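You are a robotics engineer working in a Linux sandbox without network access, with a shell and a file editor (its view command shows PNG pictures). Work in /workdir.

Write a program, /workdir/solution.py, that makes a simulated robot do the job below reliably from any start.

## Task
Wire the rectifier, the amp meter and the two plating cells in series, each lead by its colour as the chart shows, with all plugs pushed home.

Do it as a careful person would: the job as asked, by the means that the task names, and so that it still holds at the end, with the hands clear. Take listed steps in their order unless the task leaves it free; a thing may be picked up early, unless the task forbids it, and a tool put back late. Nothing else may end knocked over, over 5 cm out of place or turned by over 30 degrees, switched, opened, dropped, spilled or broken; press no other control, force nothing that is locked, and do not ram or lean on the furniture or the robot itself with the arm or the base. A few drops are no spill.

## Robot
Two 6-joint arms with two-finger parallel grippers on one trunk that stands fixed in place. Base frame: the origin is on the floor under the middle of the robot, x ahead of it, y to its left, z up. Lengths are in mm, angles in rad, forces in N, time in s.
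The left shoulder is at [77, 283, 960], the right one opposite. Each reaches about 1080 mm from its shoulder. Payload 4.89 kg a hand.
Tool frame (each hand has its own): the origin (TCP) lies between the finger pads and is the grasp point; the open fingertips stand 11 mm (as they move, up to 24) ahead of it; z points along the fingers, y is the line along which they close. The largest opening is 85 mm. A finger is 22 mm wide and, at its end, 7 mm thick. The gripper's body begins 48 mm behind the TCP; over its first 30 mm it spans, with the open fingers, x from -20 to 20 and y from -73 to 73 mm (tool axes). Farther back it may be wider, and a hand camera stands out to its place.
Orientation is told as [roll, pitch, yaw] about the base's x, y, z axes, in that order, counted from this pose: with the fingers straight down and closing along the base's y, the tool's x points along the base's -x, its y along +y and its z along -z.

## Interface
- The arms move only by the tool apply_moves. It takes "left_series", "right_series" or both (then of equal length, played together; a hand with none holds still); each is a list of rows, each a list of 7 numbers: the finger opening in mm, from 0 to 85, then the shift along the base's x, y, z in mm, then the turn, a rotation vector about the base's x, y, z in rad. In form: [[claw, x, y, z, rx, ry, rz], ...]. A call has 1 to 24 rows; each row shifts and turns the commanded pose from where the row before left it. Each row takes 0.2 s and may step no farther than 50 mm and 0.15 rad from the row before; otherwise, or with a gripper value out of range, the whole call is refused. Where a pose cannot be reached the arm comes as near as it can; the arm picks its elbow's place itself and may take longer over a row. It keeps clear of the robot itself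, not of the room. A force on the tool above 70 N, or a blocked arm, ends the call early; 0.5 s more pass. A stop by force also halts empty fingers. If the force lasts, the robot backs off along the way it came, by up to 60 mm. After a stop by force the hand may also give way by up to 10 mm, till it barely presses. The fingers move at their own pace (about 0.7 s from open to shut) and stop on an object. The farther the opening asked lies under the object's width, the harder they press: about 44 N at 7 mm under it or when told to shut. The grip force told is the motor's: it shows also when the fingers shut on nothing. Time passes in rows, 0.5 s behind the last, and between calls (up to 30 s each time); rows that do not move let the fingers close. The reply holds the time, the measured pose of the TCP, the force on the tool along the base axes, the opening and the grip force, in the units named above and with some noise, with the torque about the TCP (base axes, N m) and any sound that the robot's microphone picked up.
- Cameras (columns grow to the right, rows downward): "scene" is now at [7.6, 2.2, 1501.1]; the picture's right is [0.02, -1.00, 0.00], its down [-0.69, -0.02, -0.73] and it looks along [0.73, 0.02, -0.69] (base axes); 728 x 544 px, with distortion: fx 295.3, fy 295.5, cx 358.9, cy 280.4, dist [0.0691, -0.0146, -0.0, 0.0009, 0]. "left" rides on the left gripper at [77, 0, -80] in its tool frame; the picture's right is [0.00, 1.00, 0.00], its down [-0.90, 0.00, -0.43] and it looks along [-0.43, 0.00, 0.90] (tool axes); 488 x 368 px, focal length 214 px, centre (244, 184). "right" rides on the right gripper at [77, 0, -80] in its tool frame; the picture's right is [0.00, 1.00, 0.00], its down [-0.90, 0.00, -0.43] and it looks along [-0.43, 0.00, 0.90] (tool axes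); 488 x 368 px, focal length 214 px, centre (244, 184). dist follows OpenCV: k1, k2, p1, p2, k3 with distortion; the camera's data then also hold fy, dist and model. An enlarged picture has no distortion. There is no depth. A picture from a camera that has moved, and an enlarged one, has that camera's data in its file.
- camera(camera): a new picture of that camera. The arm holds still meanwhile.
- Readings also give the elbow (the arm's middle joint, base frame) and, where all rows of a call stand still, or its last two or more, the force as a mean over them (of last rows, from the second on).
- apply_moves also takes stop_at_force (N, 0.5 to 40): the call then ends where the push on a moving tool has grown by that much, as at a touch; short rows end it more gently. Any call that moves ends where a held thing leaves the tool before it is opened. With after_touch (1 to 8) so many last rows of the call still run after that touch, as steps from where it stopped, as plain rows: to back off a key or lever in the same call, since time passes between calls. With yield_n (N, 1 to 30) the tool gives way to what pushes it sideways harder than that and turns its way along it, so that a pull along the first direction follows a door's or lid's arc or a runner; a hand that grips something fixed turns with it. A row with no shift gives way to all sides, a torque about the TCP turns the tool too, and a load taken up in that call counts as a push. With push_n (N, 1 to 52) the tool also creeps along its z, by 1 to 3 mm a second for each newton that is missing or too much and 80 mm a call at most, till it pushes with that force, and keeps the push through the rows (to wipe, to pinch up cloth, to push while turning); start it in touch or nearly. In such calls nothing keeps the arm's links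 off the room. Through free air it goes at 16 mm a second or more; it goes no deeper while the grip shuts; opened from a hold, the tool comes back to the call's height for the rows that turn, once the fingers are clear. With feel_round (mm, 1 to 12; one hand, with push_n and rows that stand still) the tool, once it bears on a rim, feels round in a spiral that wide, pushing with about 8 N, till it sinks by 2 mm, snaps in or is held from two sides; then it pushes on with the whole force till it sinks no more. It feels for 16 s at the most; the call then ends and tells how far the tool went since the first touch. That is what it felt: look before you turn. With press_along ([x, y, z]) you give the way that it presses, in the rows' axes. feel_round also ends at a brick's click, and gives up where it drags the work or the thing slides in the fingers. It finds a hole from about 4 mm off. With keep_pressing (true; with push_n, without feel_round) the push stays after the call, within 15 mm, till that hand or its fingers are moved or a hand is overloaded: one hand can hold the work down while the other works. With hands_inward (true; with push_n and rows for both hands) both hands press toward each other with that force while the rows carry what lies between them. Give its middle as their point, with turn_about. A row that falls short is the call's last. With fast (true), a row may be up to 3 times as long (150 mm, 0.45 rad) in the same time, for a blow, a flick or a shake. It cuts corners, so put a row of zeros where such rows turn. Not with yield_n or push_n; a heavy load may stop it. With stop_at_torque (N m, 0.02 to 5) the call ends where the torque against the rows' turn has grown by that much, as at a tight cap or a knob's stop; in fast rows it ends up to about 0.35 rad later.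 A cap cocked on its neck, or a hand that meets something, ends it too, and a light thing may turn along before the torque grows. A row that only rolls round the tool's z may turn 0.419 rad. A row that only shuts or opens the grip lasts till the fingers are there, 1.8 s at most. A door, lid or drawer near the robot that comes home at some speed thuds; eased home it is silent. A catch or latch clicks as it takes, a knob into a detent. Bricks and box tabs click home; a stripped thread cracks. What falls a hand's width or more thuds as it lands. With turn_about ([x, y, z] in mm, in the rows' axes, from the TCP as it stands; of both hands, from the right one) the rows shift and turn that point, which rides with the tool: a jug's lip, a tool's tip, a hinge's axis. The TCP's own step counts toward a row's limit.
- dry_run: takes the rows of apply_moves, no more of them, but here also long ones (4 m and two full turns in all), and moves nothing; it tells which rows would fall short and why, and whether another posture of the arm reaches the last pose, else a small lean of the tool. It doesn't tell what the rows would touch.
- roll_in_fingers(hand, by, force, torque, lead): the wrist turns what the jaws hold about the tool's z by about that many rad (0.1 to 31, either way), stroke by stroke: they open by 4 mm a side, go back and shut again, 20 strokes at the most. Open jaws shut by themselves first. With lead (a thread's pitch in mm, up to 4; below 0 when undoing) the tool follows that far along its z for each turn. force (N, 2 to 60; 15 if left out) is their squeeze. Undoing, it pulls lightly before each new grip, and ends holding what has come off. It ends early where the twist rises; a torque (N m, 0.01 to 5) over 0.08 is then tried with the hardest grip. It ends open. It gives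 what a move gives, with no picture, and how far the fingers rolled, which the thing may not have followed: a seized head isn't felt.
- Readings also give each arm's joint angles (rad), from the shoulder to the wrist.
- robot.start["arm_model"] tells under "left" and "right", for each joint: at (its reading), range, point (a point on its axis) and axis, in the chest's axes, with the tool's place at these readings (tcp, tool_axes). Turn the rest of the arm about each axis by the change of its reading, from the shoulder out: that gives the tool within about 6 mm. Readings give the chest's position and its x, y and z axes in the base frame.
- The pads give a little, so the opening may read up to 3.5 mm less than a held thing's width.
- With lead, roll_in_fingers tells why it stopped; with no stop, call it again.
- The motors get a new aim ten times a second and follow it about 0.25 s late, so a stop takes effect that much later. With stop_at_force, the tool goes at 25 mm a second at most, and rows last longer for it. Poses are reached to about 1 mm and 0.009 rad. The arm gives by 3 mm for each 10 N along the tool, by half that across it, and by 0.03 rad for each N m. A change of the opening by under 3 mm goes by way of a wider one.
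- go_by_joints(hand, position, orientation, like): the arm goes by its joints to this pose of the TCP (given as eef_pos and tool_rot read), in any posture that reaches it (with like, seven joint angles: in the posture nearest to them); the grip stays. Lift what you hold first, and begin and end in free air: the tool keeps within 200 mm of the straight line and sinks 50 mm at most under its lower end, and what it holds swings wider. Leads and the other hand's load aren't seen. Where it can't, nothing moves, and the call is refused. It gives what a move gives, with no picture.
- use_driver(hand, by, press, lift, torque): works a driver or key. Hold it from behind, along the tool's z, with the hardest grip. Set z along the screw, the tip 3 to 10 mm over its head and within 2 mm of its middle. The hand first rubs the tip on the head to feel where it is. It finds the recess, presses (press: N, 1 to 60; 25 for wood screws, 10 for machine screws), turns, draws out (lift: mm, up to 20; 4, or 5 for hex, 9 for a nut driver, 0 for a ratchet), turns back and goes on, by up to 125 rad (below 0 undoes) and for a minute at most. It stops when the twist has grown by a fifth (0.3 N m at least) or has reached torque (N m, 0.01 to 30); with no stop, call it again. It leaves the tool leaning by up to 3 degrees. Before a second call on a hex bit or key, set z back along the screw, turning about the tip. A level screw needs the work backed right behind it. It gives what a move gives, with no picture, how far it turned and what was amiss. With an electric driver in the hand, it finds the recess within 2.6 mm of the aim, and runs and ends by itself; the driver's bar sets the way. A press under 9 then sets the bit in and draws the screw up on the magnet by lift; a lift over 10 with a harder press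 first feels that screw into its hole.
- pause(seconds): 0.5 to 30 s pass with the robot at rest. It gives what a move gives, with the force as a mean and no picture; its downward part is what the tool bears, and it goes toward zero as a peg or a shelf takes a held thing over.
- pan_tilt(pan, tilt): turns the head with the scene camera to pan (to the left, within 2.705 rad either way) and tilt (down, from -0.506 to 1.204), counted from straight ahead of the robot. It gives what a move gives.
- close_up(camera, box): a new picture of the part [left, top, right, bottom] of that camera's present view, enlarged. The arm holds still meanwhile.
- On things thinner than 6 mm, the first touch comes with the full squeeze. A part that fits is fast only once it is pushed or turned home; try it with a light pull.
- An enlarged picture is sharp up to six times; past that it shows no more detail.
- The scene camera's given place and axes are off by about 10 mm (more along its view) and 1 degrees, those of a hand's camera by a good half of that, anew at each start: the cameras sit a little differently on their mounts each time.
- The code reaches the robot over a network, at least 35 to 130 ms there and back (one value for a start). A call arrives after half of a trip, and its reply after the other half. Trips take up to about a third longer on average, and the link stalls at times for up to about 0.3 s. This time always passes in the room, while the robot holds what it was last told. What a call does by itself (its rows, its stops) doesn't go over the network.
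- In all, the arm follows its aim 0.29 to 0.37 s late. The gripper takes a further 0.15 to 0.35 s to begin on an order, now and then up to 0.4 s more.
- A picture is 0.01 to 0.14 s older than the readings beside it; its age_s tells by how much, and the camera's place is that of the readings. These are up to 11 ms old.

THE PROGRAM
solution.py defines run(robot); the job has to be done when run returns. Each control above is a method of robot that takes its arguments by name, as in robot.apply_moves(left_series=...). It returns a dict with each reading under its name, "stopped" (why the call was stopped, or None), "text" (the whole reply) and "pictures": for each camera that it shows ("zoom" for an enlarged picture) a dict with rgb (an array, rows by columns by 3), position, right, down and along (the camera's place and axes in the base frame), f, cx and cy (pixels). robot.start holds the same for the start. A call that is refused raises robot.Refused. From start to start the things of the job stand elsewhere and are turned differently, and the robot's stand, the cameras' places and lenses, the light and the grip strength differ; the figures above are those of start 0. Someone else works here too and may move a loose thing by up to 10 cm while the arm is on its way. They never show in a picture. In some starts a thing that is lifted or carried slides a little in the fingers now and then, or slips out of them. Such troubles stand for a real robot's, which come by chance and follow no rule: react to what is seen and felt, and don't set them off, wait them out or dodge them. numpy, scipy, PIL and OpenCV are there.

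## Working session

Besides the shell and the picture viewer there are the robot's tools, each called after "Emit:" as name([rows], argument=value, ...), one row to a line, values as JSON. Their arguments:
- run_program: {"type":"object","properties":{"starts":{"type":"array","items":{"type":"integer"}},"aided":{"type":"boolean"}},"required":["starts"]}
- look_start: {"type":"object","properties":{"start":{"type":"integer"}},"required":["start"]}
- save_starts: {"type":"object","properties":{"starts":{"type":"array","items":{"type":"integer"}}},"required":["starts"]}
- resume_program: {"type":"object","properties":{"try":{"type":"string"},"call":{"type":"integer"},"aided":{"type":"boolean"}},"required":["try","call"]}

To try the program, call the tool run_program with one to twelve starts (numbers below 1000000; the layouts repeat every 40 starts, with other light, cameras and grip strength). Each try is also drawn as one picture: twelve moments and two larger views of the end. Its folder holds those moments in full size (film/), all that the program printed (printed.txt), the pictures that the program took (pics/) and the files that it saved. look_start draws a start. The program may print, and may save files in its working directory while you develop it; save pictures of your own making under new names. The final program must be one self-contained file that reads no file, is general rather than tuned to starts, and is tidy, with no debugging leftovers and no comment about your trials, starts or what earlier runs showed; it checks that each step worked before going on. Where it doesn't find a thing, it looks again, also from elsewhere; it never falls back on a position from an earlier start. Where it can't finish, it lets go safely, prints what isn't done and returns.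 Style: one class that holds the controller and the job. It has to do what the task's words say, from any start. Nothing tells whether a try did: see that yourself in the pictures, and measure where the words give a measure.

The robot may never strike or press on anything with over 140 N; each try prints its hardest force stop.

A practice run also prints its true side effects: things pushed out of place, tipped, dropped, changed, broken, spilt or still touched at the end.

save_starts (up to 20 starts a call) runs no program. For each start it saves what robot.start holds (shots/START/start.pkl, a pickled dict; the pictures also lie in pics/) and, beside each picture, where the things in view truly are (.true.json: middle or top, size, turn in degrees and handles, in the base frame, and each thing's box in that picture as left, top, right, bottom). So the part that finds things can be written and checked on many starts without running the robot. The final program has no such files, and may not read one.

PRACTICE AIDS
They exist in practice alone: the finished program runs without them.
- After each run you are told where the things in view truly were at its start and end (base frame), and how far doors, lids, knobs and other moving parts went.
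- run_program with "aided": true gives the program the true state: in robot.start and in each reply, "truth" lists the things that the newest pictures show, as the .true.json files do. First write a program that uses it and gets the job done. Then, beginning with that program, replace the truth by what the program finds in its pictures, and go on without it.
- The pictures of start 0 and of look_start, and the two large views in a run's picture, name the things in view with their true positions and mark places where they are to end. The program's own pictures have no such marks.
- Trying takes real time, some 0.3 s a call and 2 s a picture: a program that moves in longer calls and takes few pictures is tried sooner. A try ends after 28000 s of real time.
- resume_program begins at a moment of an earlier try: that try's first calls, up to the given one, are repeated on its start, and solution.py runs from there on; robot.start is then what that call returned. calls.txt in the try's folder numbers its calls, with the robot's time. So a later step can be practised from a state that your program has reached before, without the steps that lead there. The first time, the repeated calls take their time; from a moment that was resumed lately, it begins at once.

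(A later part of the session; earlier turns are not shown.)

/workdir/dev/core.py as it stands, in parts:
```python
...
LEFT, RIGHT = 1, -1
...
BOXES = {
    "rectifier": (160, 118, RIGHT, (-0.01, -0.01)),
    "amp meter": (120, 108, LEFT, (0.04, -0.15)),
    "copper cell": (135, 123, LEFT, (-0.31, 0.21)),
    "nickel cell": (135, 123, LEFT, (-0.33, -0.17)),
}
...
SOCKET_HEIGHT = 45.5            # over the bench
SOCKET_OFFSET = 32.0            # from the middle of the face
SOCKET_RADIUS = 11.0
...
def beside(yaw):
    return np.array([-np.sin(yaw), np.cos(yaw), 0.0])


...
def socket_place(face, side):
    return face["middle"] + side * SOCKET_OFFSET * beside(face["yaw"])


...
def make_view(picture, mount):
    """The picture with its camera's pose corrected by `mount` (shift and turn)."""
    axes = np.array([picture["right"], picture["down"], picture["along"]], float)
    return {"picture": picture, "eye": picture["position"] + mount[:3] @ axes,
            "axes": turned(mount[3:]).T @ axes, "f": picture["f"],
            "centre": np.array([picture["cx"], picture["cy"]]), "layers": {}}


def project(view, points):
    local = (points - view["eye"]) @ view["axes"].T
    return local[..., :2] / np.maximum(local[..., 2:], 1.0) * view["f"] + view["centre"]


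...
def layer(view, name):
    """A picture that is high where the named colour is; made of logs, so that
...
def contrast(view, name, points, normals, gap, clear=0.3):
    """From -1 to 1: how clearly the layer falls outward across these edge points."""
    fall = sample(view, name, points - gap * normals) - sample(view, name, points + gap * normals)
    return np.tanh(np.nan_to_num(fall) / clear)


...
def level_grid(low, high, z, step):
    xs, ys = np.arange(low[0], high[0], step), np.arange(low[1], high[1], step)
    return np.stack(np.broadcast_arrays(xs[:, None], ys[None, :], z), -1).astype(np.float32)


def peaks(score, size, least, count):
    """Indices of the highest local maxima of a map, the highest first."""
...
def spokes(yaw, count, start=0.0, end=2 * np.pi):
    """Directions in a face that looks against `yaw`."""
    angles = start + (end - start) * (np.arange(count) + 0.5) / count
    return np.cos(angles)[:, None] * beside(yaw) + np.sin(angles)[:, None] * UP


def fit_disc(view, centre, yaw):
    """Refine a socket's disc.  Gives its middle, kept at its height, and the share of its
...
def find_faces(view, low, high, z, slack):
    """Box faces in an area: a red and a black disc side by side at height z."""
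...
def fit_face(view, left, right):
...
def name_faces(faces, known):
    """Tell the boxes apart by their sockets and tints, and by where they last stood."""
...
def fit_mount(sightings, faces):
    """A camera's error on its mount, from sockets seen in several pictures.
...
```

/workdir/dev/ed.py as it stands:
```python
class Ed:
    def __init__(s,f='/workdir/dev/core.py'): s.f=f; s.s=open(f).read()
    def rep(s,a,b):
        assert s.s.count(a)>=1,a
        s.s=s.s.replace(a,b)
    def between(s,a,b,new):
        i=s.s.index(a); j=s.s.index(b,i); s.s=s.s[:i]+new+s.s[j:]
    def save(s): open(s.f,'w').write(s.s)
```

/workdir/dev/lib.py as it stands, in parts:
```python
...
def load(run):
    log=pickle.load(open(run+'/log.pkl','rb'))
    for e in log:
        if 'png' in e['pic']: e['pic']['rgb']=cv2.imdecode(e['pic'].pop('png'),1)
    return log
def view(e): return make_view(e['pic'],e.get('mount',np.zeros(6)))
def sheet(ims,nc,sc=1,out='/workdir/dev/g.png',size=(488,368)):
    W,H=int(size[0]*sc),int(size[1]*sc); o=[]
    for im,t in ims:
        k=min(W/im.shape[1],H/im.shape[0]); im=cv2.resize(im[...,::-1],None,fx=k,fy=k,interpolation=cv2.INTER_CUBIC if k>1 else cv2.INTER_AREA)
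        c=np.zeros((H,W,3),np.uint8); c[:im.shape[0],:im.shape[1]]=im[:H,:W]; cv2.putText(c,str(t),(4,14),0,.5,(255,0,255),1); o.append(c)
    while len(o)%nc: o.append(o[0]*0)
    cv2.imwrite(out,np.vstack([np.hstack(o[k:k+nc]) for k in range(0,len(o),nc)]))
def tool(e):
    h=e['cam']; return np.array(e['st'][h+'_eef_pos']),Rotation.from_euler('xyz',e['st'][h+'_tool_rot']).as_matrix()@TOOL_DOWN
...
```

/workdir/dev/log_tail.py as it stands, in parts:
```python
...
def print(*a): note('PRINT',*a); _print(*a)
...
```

View /workdir/dev/m0.png

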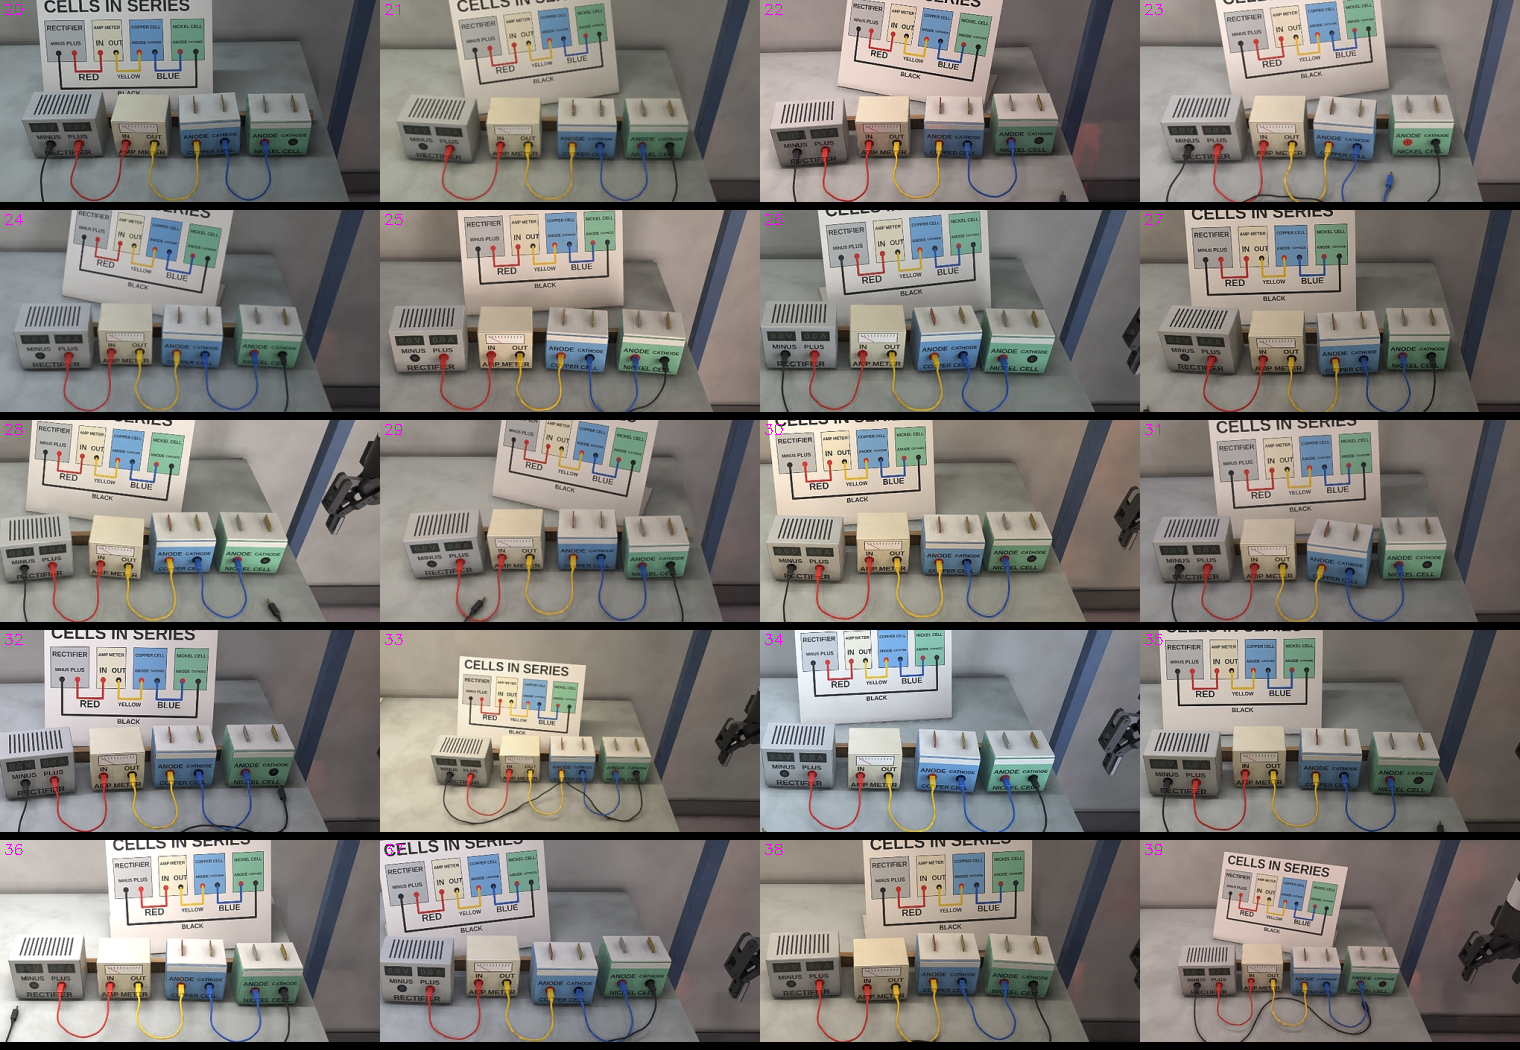

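View /workdir/dev/m1.png

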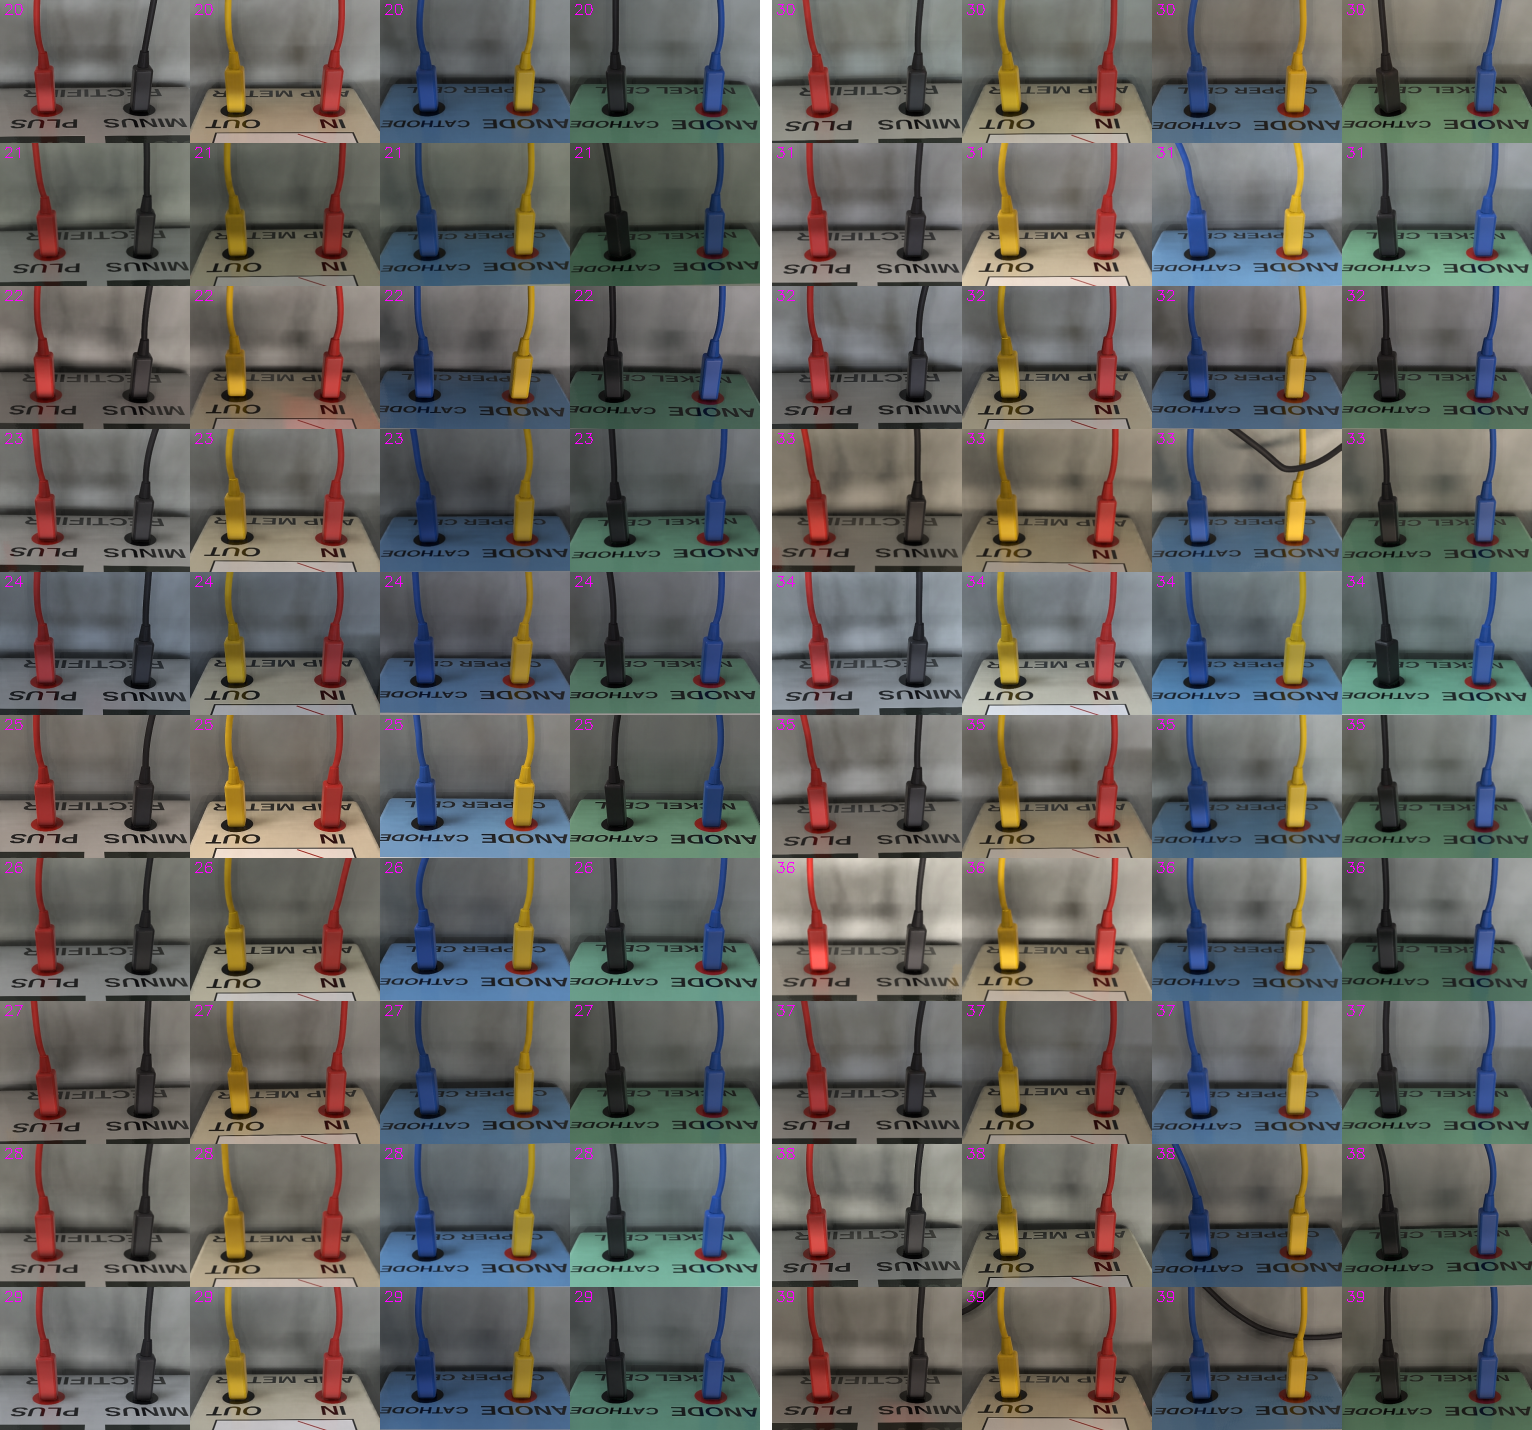

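```bash
cd /workdir/dev; cat > e_cop.py <<'E'
from lib import *
import json
def pics(r):
    fs=sorted(glob.glob(r+'/pics/*.png'),key=lambda f:int(f.split('/')[-1].split('_')[0]))
    out=[]
    for f in fs:
        j=json.load(open(f[:-3]+'json')); p={k:(np.array(v) if isinstance(v,list) else v) for k,v in j.items()}
        p['rgb']=cv2.imread(f)[...,::-1].copy(); out.append((f.split('/')[-1][:-4],p))
    return out
if __name__=='__main__':
    ims=[]
    for r in ('../runs/029_start33','../runs/029_start35'):
        P=pics(r); print(r,[n for n,_ in P][-34:])
        # four hand pictures in a row
        for k in range(14,len(P)-4):
            if all(n.endswith('right') for n,_ in P[k:k+4]) and all(p['position'][2]>950 for _,p in P[k:k+4]):
                ims+=[(p['rgb'],r[-2:]+' '+n) for n,p in P[k:k+4]]; break
    sheet(ims,4,.8)
E
python e_cop.py
```

```text
../runs/029_start33 ['353_right', '356_zoom', '390_right', '393_right', '395_right', '397_right', '401_zoom', '402_zoom', '405_right', '407_right', '414_right', '416_zoom', '450_right', '452_zoom', '454_zoom', '455_zoom', '459_left', '462_left', '470_left', '472_zoom', '501_left', '503_zoom', '505_zoom', '506_zoom', '509_right', '511_zoom', '515_left', '517_zoom', '519_left', '521_zoom', '526_right', '528_zoom', '531_right', '533_zoom']
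../runs/029_start35 ['295_right', '297_zoom', '331_right', '335_right', '337_zoom', '339_zoom', '343_right', '345_right', '353_right', '355_zoom', '387_right', '389_zoom', '393_zoom', '396_left', '398_left', '406_left', '409_zoom', '443_left', '445_zoom', '448_zoom', '452_right', '455_right', '462_right', '464_zoom', '494_right', '496_zoom', '500_left', '503_zoom', '507_left', '509_zoom', '514_right', '516_zoom', '519_right', '521_zoom']
```

View /workdir/dev/g.png

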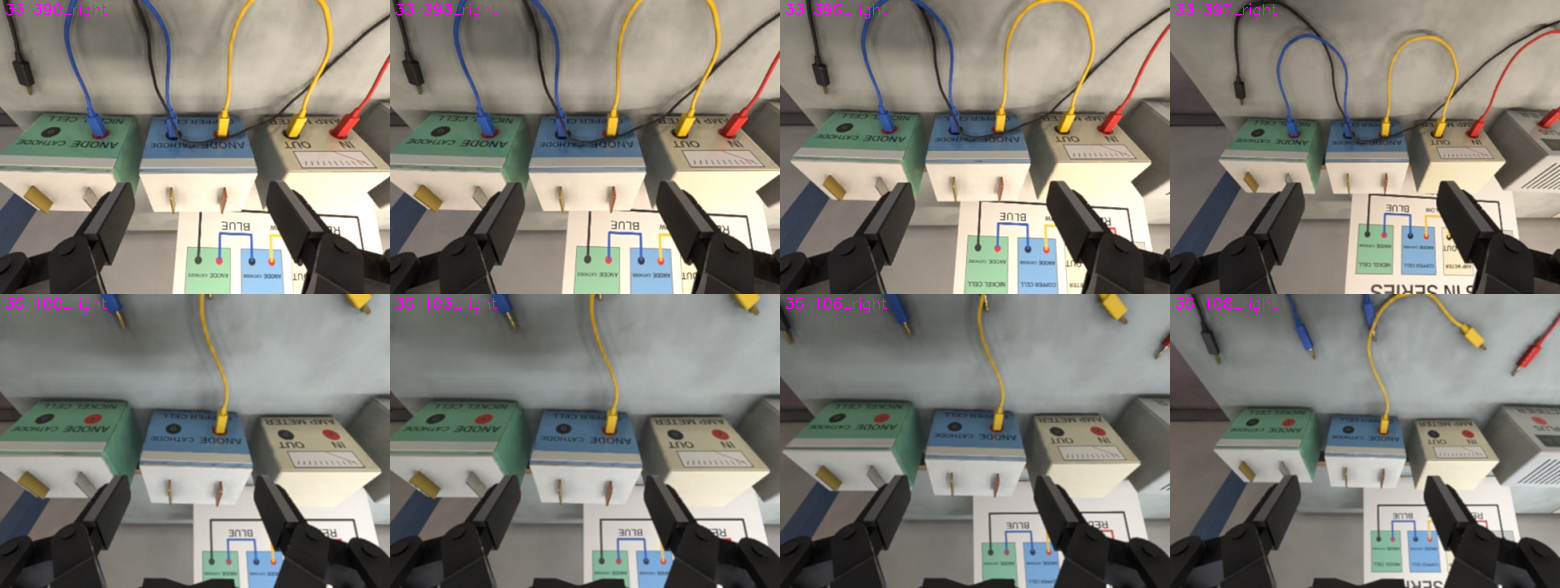

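```bash
cd /workdir/dev; cat > e_cop2.py <<'E'
from e_cop import *
r='../runs/029_start35'; P=pics(r)
R=[(n,p) for n,p in P if n.endswith('right')]
print([n for n,_ in R][:16])
sight=[];faces={}
for n,p in R[:6]:
    v=make_view(p,np.zeros(6))
    fs=name_faces(find_faces(v,np.array([700,-550]),np.array([1020,50]),785.5,8),{})
    for k in ('copper cell','nickel cell'):
        if k in fs: sight.append((p,k,fs[k]['pixels'])); faces[k]=fs[k]
mount,faces,mis=fit_mount(sight,faces); print(mount,faces,mis)
z=faces['copper cell']['middle'][2]
ims=[]
for n,p in R:
    if int(n.split('_')[0]) not in (100,103,106,108): continue
    v=make_view(p,mount); f=faces['copper cell']
    grid=level_grid(f['middle'][:2]-60,f['middle'][:2]+60,z,2.5)
    score=np.zeros(grid.shape[:2],np.float32)
    for normal in spokes(0.0,16).astype(np.float32): score+=contrast(v,'socket',grid+SOCKET_RADIUS*normal,normal,2.8)/16
    print(n,[(grid[i].round(),round(float(score[i]),2),round(fit_disc(v,grid[i],0.)[1],2)) for i in peaks(score,7,.2,5)])
    g=fit_face(v,socket_place(f,LEFT)+(3,0,0),socket_place(f,RIGHT)+(3,0,0)); print('   ',{k:np.round(x,2) for k,x in g.items() if k!='pixels'})
    m=project(v,f['middle']).astype(int); c=p['rgb'][m[1]-35:m[1]+35,m[0]-50:m[0]+50]; ims.append((c,n))
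    L=layer(v,'socket')[m[1]-35:m[1]+35,m[0]-50:m[0]+50]; ims.append((np.dstack([np.clip((L-L.min())/(L.max()-L.min())*255,0,255).astype(np.uint8)]*3),n))
sheet(ims,4,.8)
E
python e_cop2.py
```

```text
['000_right', '025_right', '028_right', '030_right', '033_right', '036_right', '047_right', '049_right', '059_right', '100_right', '103_right', '106_right', '108_right', '284_right', '287_right', '295_right']
[ 2.27 -0.87 -1.19 -0.01 -0.   -0.  ] {'copper cell': {'middle': array([ 872.26, -167.63,  784.65]), 'yaw': np.float64(-0.009579733933737594)}, 'nickel cell': {'middle': array([ 854.99, -332.55,  784.65]), 'yaw': np.float64(-0.014424244206868058)}} [0.1  0.06 0.19 0.11 0.13 0.05 0.18 0.08 0.05 0.13 0.15 0.06]
100_right [(array([ 872., -195.,  785.], dtype=float32), 0.98, 1.0), (array([ 850., -148.,  785.], dtype=float32), 0.64, 0.39), (array([ 852., -115.,  785.], dtype=float32), 0.58, 0.19), (array([ 847., -195.,  785.], dtype=float32), 0.47, 0.24), (array([ 892., -130.,  785.], dtype=float32), 0.4, 0.45)]
    {'middle': array([ 874.81, -163.94,  784.65]), 'yaw': np.float64(-0.05), 'quality': np.float64(0.86), 'tint': array([-0.29,  0.18], dtype=float32), 'red_side': np.int64(1), 'misfit': np.float64(0.46)}
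103_right [(array([ 872., -195.,  785.], dtype=float32), 0.98, 1.0), (array([ 850., -148.,  785.], dtype=float32), 0.64, 0.38), (array([ 850., -118.,  785.], dtype=float32), 0.6, 0.2), (array([ 847., -185.,  785.], dtype=float32), 0.48, 0.35), (array([ 847., -195.,  785.], dtype=float32), 0.47, 0.28)]
    {'middle': array([ 874.56, -163.92,  784.65]), 'yaw': np.float64(-0.05), 'quality': np.float64(0.87), 'tint': array([-0.29,  0.18], dtype=float32), 'red_side': np.int64(1), 'misfit': np.float64(0.36)}
106_right [(array([ 872., -195.,  785.], dtype=float32), 0.97, 1.0), (array([ 852., -118.,  785.], dtype=float32), 0.68, 0.2), (array([ 850., -148.,  785.], dtype=float32), 0.63, 0.5), (array([ 847., -188.,  785.], dtype=float32), 0.5, 0.29), (array([ 845., -200.,  785.], dtype=float32), 0.49, 0.13)]
    {'middle': array([ 874.91, -163.77,  784.65]), 'yaw': np.float64(-0.05), 'quality': np.float64(0.86), 'tint': array([-0.29,  0.18], dtype=float32), 'red_side': np.int64(1), 'misfit': np.float64(0.32)}
108_right [(array([ 872., -195.,  785.], dtype=float32), 0.96, 1.0), (array([ 850., -118.,  785.], dtype=float32), 0.73, 0.44), (array([ 847., -148.,  785.], dtype=float32), 0.63, 0.46), (array([ 845., -188.,  785.], dtype=float32), 0.46, 0.33), (array([ 845., -198.,  785.], dtype=float32), 0.44, 0.29)]
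    {'middle': array([ 874.98, -163.91,  784.65]), 'yaw': np.float64(-0.05), 'quality': np.float64(0.75), 'tint': array([-0.29,  0.18], dtype=float32), 'red_side': np.int64(1), 'misfit': np.float64(0.29)}
```

View /workdir/dev/g.png

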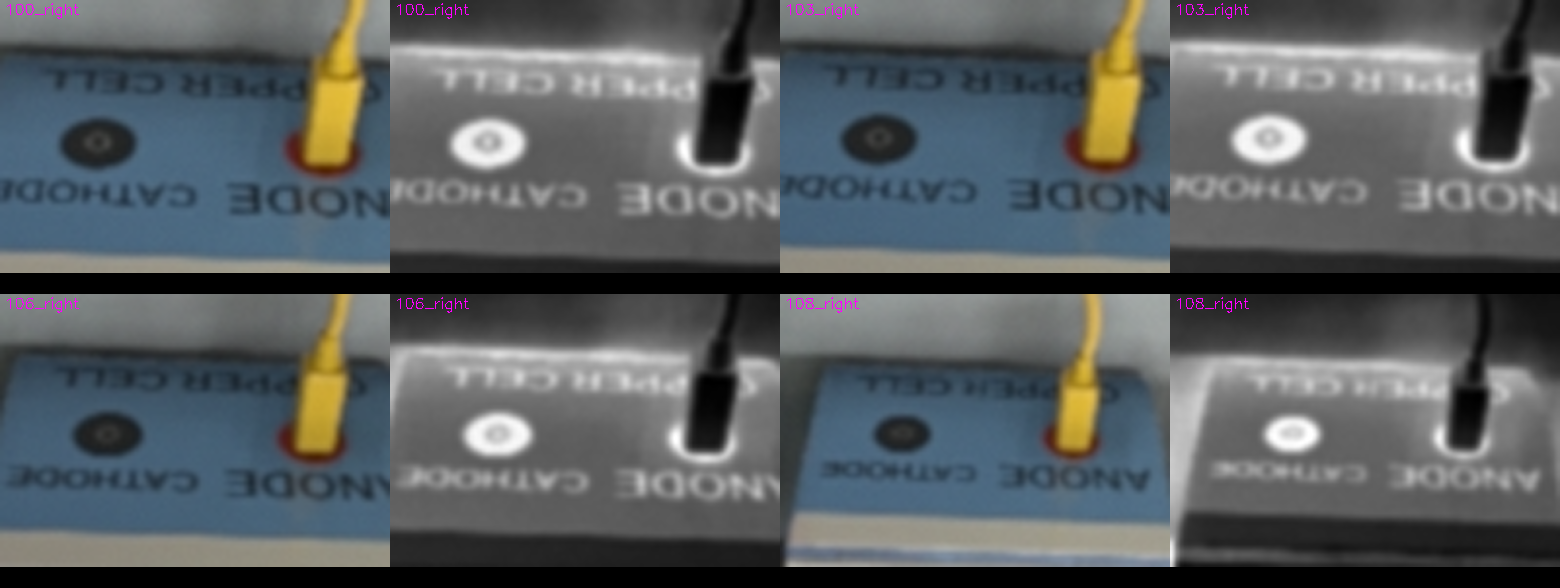

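```bash
cd /workdir/dev && python - <<'E'
from ed import Ed
e=Ed()
e.between('''    discs = []
    for index in peaks(score, 7, 0.42, 40):''','''def fit_face(view, left, right):''','''    discs = [fit_disc(view, grid[index], 0.0) for index in peaks(score, 7, 0.42, 40)]
    faces = [fit_face(view, *pair) for middle, quality in discs if quality > 0.55
             for pair in ((partner(view, middle, LEFT), middle), (middle, partner(view, middle, RIGHT)))]
    return [face for face in faces
            if face["quality"] > 0.6 and face["red_side"] and face["misfit"] < slack]


def partner(view, disc, side):
    """Where on this side of a disc its face's other disc most likely is, told by the upper rim."""
    def fall(yaw, span):
        normals = spokes(yaw, 16, 0, np.pi)
        rim = disc + side * span * beside(yaw) + SOCKET_RADIUS * normals
        return contrast(view, "socket", rim, normals, 1.6).mean()

    yaw, span = max(((yaw, span) for yaw in np.arange(-0.6, 0.61, 0.03) for span in 2 * SOCKET_OFFSET + np.arange(-4, 5, 2)),
                    key=lambda guess: fall(*guess))
    return disc + side * span * beside(yaw)


''')
e.between('''    def fall(yaw, span):''','''def fit_face(view, left, right):''','''    yaws, spans = np.arange(-0.6, 0.61, 0.03), 2 * SOCKET_OFFSET + np.arange(-4, 5, 2)
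    places = np.array([disc + side * span * beside(yaw) for yaw in yaws for span in spans])
    normals = np.repeat([spokes(yaw, 16, 0, np.pi) for yaw in yaws], len(spans), 0)
    return places[contrast(view, "socket", places[:, None] + SOCKET_RADIUS * normals, normals, 1.6).mean(1).argmax()]


''')
e.save()
E
sed -n 230,262p core.py
cat > e_faces2.py <<'E'
from lib import *
import core, core_v5, time
from multiprocessing import Pool
def job(r):
    out=[]; log=load(r)
    for i,e in enumerate(log):
        t=e['tag']
        if t not in('survey','see_box','calibrate_hand','find_boxes'): continue
        v=view(e); z=e['bench'][e['cam']]+SOCKET_HEIGHT
        if t=='find_boxes':
            low,high=np.array([620,-520]),np.array([1080,520]); slack=5; names=list(BOXES)
        elif t=='survey':
            mid=np.array([f['middle'][:2] for f in e['faces'].values()]); low,high=mid.min(0)-(130,170),mid.max(0)+(130,170); slack=4; names=list(BOXES)
        elif t=='calibrate_hand':
            names=list(BOXES)[:2] if e['cam']=='left' else list(BOXES)[2:]; m=np.mean([e['faces'][n]['middle'][:2] for n in names],0); low,high=m-(170,300),m+(170,300); slack=8
        else:
            p=tool(e)[0]; names=[min(e['faces'],key=lambda n:abs(e['faces'][n]['middle'][1]-p[1]))]; m=e['faces'][names[0]]['middle'][:2]; low,high=m-170,m+170; slack=2.5
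        res=[]
        for M in (core_v5,core):
            t0=time.time(); res.append((M.name_faces(M.find_faces(v,low,high,z,slack),e['faces']),time.time()-t0))
        for n in names: out.append((r,i,t,n,[(x.get(n),dt) for x,dt in res]))
    return out
if __name__=='__main__':
    R=sum(Pool(2).map(job,sorted(glob.glob(sys.argv[1]))),[])
    for t in ('find_boxes','calibrate_hand','survey','see_box'):
        S=[x for x in R if x[2]==t]
        print(t,len(S),'missed old',sum(x[4][0][0] is None for x in S),'new',sum(x[4][1][0] is None for x in S),'time',np.mean([[x[4][0][1],x[4][1][1]] for x in S],0))
        for x in S:
            (a,_),(b,_)=x[4]
            if a and not b: print('   lost',x[:4],round(a['quality'],2),round(a['misfit'],2))
            elif a and b and np.linalg.norm(a['middle']-b['middle'])>(1 if t=='see_box' else 3): print('   differ',x[:4],a['middle'],round(a['quality'],2),b['middle'],round(b['quality'],2))
        g=[(x[4][1][0]['quality'],x[4][1][0]['misfit'],x[4][1][0]['yaw'],x[:2],x[3]) for x in S if x[4][1][0] and not x[4][0][0]]
        print('   gained',[(round(q,2),round(float(m),1),round(float(y),2)) for q,m,y,_,_ in sorted(g)])
E
time python e_faces2.py '../runs/02[347]_*'
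```

```text
    return view["eye"] + ray * (centre[2] - view["eye"][2]) / ray[2], quality


def find_faces(view, low, high, z, slack):
    """Box faces in an area: a red and a black disc side by side at height z."""
    grid = level_grid(low, high, z, 2.5)
    score = np.zeros(grid.shape[:2], np.float32)
    for normal in spokes(0.0, 16).astype(np.float32):
        score += contrast(view, "socket", grid + SOCKET_RADIUS * normal, normal, 2.8) / 16
    discs = [fit_disc(view, grid[index], 0.0) for index in peaks(score, 7, 0.42, 40)]
    faces = [fit_face(view, *pair) for middle, quality in discs if quality > 0.55
             for pair in ((partner(view, middle, LEFT), middle), (middle, partner(view, middle, RIGHT)))]
    return [face for face in faces
            if face["quality"] > 0.6 and face["red_side"] and face["misfit"] < slack]


def partner(view, disc, side):
    """Where on this side of a disc its face's other disc most likely is, told by the upper rim."""
    yaws, spans = np.arange(-0.6, 0.61, 0.03), 2 * SOCKET_OFFSET + np.arange(-4, 5, 2)
    places = np.array([disc + side * span * beside(yaw) for yaw in yaws for span in spans])
    normals = np.repeat([spokes(yaw, 16, 0, np.pi) for yaw in yaws], len(spans), 0)
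    return places[contrast(view, "socket", places[:, None] + SOCKET_RADIUS * normals, normals, 1.6).mean(1).argmax()]


def fit_face(view, left, right):
    for _ in range(2):
        yaw = np.arctan2(right[0] - left[0], left[1] - right[1])
        (left, left_fit), (right, right_fit) = (fit_disc(view, p, yaw) for p in (left, right))
    yaw = np.arctan2(right[0] - left[0], left[1] - right[1])
    middle = (left + right) / 2
    plain = middle + np.linspace(-15, 15, 7)[:, None] * beside(yaw)
    tint = np.array([np.median(sample(view, name, plain)) for name in ("warm", "cool")])
    rim = 8.7 * spokes(yaw, 9, 0.3, np.pi - 0.3)
find_boxes 144 missed old 0 new 0 time [0.22 0.34]
   gained []
calibrate_hand 720 missed old 4 new 7 time [0.17 0.18]
   lost ('../runs/023_start168', 8, 'calibrate_hand', 'nickel cell') 1.0 1.51
   lost ('../runs/023_start168', 9, 'calibrate_hand', 'nickel cell') 1.0 1.34
   lost ('../runs/023_start89', 8, 'calibrate_hand', 'nickel cell') 1.0 2.11
   gained []
survey 1252 missed old 69 new 0 time [0.18 0.31]
   differ ('../runs/024_start138', 49, 'survey', 'copper cell') [ 859.33 -116.31  785.29] 0.61 [ 879.36 -111.19  785.29] 0.87
   differ ('../runs/024_start138', 57, 'survey', 'copper cell') [ 858.83 -116.38  785.29] 0.72 [ 879.96 -111.18  785.29] 0.73
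   differ ('../runs/024_start138', 68, 'survey', 'copper cell') [ 858.87 -116.31  785.29] 0.69 [ 879.95 -111.23  785.29] 0.74
   differ ('../runs/024_start138', 86, 'survey', 'copper cell') [ 858.88 -116.33  785.29] 0.73 [ 879.95 -111.21  785.29] 0.74
   differ ('../runs/024_start170', 62, 'survey', 'copper cell') [763.44 -71.08 785.5 ] 0.62 [782.17 -66.92 785.5 ] 0.89
   differ ('../runs/024_start179', 27, 'survey', 'copper cell') [743.93  12.79 785.64] 0.63 [778.39 -65.49 785.64] 0.89
   differ ('../runs/027_start138', 61, 'survey', 'copper cell') [ 861.74 -114.93  784.98] 0.69 [ 881.84 -110.04  784.98] 0.83
   differ ('../runs/027_start138', 67, 'survey', 'copper cell') [ 861.83 -114.82  784.98] 0.75 [ 881.85 -110.04  784.98] 0.82
   differ ('../runs/027_start138', 75, 'survey', 'copper cell') [ 861.83 -114.96  784.98] 0.75 [ 881.82 -110.03  784.98] 0.83
   differ ('../runs/027_start170', 66, 'survey', 'copper cell') [748.81  14.47 785.3 ] 0.62 [782.97 -66.4  785.3 ] 0.89
   gained [(0.82, 0.2, 0.07), (0.85, 0.1, 0.02), (0.85, 0.2, 0.07), (0.85, 0.3, 0.07), (0.85, 0.2, 0.07), (0.86, 0.2, 0.07), (0.86, 0.2, 0.07), (0.86, 0.7, 0.03), (0.86, 0.2, 0.05), (0.86, 0.3, 0.02), (0.87, 0.2, 0.05), (0.87, 0.1, 0.05), (0.87, 0.8, 0.03), (0.87, 0.1, 0.05), (0.87, 0.2, 0.04), (0.87, 0.6, 0.03), (0.87, 0.2, 0.04), (0.87, 0.2, 0.04), (0.87, 0.2, 0.04), (0.87, 0.1, 0.04), (0.87, 0.2, 0.04), (0.87, 0.1, 0.04), (0.88, 0.3, -0.0), (0.88, 0.1, -0.0), (0.88, 0.1, -0.0), (0.88, 0.4, -0.04), (0.88, 0.2, 0.0), (0.88, 0.1, 0.05), (0.88, 0.1, 0.04), (0.88, 0.0, -0.01), (0.88, 0.2, 0.06), (0.88, 0.1, 0.05), (0.88, 0.2, 0.06), (0.88, 0.1, 0.06), (0.88, 0.2, 0.06), (0.88, 0.1, -0.0), (0.88, 0.2, -0.0), (0.88, 0.1, 0.01), (0.88, 0.1, 0.05), (0.88, 0.1, -0.01), (0.88, 0.0, -0.01), (0.88, 0.1, -0.0),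 (0.88, 0.3, 0.06), (0.88, 0.3, 0.06), (0.88, 0.0, -0.01), (0.88, 0.1, -0.01), (0.88, 0.1, -0.01), (0.88, 0.4, -0.03), (0.88, 0.3, -0.04), (0.88, 0.3, -0.04), (0.88, 0.1, 0.03), (0.89, 0.2, -0.04), (0.89, 0.2, -0.01), (0.89, 0.3, -0.04), (0.89, 0.0, 0.05), (0.89, 0.2, -0.05), (0.89, 0.2, -0.05), (0.89, 0.2, -0.04), (0.89, 0.3, -0.05), (0.89, 0.3, 0.0), (0.89, 0.3, -0.01), (0.89, 0.1, -0.03), (0.89, 0.2, 0.0), (0.89, 0.3, -0.03), (0.89, 0.1, 0.04), (0.89, 0.2, -0.04), (0.89, 0.2, 0.04), (0.9, 0.4, 0.0), (0.9, 0.3, 0.06)]
see_box 752 missed old 10 new 11 time [0.1  0.11]
   lost ('../runs/023_start168', 51, 'see_box', 'nickel cell') 1.0 0.01
   lost ('../runs/023_start168', 53, 'see_box', 'nickel cell') 0.91 0.04
   lost ('../runs/023_start168', 58, 'see_box', 'nickel cell') 0.9 0.08
   lost ('../runs/023_start168', 60, 'see_box', 'nickel cell') 0.91 0.05
   lost ('../runs/023_start168', 75, 'see_box', 'nickel cell') 0.91 0.07
   gained [(0.61, 0.2, 0.02), (0.67, 0.0, 0.02), (0.84, 0.2, 0.02), (0.86, 0.3, 0.01)]
real	4m27.148s
user	7m45.193s
sys	0m8.613s
```

```bash
cd /workdir/dev && sed -i 's/for middle, quality in discs if quality > 0.55/for middle, quality in discs if quality > 0.3/' core.py && grep -n "in discs" core.py && time python e_faces2.py '../runs/02[347]_*' | cut -c1-330
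```

```text
240:    faces = [fit_face(view, *pair) for middle, quality in discs if quality > 0.3
find_boxes 144 missed old 0 new 0 time [0.23 0.6 ]
   gained []
calibrate_hand 720 missed old 4 new 4 time [0.17 0.39]
   gained []
survey 1252 missed old 69 new 0 time [0.18 0.53]
   differ ('../runs/024_start138', 49, 'survey', 'copper cell') [ 859.33 -116.31  785.29] 0.61 [ 879.36 -111.19  785.29] 0.87
   differ ('../runs/024_start138', 57, 'survey', 'copper cell') [ 858.83 -116.38  785.29] 0.72 [ 879.96 -111.18  785.29] 0.73
   differ ('../runs/024_start138', 68, 'survey', 'copper cell') [ 858.87 -116.31  785.29] 0.69 [ 879.95 -111.23  785.29] 0.74
   differ ('../runs/024_start138', 86, 'survey', 'copper cell') [ 858.88 -116.33  785.29] 0.73 [ 879.95 -111.21  785.29] 0.74
   differ ('../runs/024_start170', 62, 'survey', 'copper cell') [763.44 -71.08 785.5 ] 0.62 [782.17 -66.92 785.5 ] 0.89
   differ ('../runs/024_start179', 27, 'survey', 'copper cell') [743.93  12.79 785.64] 0.63 [778.39 -65.49 785.64] 0.89
   differ ('../runs/027_start138', 61, 'survey', 'copper cell') [ 861.74 -114.93  784.98] 0.69 [ 881.84 -110.04  784.98] 0.83
   differ ('../runs/027_start138', 67, 'survey', 'copper cell') [ 861.83 -114.82  784.98] 0.75 [ 881.85 -110.04  784.98] 0.82
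   differ ('../runs/027_start138', 75, 'survey', 'copper cell') [ 861.83 -114.96  784.98] 0.75 [ 881.82 -110.03  784.98] 0.83
   differ ('../runs/027_start170', 66, 'survey', 'copper cell') [748.81  14.47 785.3 ] 0.62 [782.97 -66.4  785.3 ] 0.89
   gained [(0.82, 0.2, 0.07), (0.85, 0.1, 0.02), (0.85, 0.2, 0.07), (0.85, 0.3, 0.07), (0.85, 0.2, 0.07), (0.86, 0.2, 0.07), (0.86, 0.2, 0.07), (0.86, 0.7, 0.03), (0.86, 0.2, 0.05), (0.86, 0.3, 0.02), (0.87, 0.2, 0.05), (0.87, 0.1, 0.05), (0.87, 0.8, 0.03), (0.87, 0.1, 0.05), (0.87, 0.2, 0.04), (0.87, 0.6, 0.03), (0.87, 0.2, 0.0
see_box 752 missed old 10 new 6 time [0.1  0.28]
   gained [(0.61, 0.2, 0.02), (0.67, 0.0, 0.02), (0.84, 0.2, 0.02), (0.86, 0.3, 0.01)]
real	6m58.258s
user	12m21.952s
sys	0m8.821s
```

```bash
cd /workdir && md5sum solution.py dev/core.py dev/core_v5.py && diff dev/core_v5.py dev/core.py; wc -l solution.py; ls runs | tail -30
```

```text
609e16f8db3a6430a0b090751878e7c1  solution.py
538775bcd1f30c34431bc5e76a96b6fe  dev/core.py
609e16f8db3a6430a0b090751878e7c1  dev/core_v5.py
239,249c239,241
<     discs = []
<     for index in peaks(score, 7, 0.42, 40):
<         middle, quality = fit_disc(view, grid[index], 0.0)
<         if quality > 0.3:
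<             discs.append(middle)
<     faces = []
<     for left in discs:
<         for right in discs:
<             span = left - right
<             if span[1] > 40 and abs(np.linalg.norm(span) - 2 * SOCKET_OFFSET) < slack + 4:
<                 faces.append(fit_face(view, left, right))
---
>     discs = [fit_disc(view, grid[index], 0.0) for index in peaks(score, 7, 0.42, 40)]
>     faces = [fit_face(view, *pair) for middle, quality in discs if quality > 0.3
>              for pair in ((partner(view, middle, LEFT), middle), (middle, partner(view, middle, RIGHT)))]
251a244,251
> 
> 
> def partner(view, disc, side):
>     """Where on this side of a disc its face's other disc most likely is, told by the upper rim."""
>     yaws, spans = np.arange(-0.6, 0.61, 0.03), 2 * SOCKET_OFFSET + np.arange(-4, 5, 2)
>     places = np.array([disc + side * span * beside(yaw) for yaw in yaws for span in spans])
>     normals = np.repeat([spokes(yaw, 16, 0, np.pi) for yaw in yaws], len(spans), 0)
>     return places[contrast(view, "socket", places[:, None] + SOCKET_RADIUS * normals, normals, 1.6).mean(1).argmax()]
1421 solution.py
027_start173
027_start179
027_start201
027_start203
027_start206
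027_start207
027_start212
027_start213
027_start218
027_start219
028_start20
028_start21
028_start22
028_start23
028_start24
028_start25
028_start26
028_start27
028_start28
028_start29
029_start30
029_start31
029_start32
029_start33
029_start34
029_start35
029_start36
029_start37
029_start38
029_start39
```

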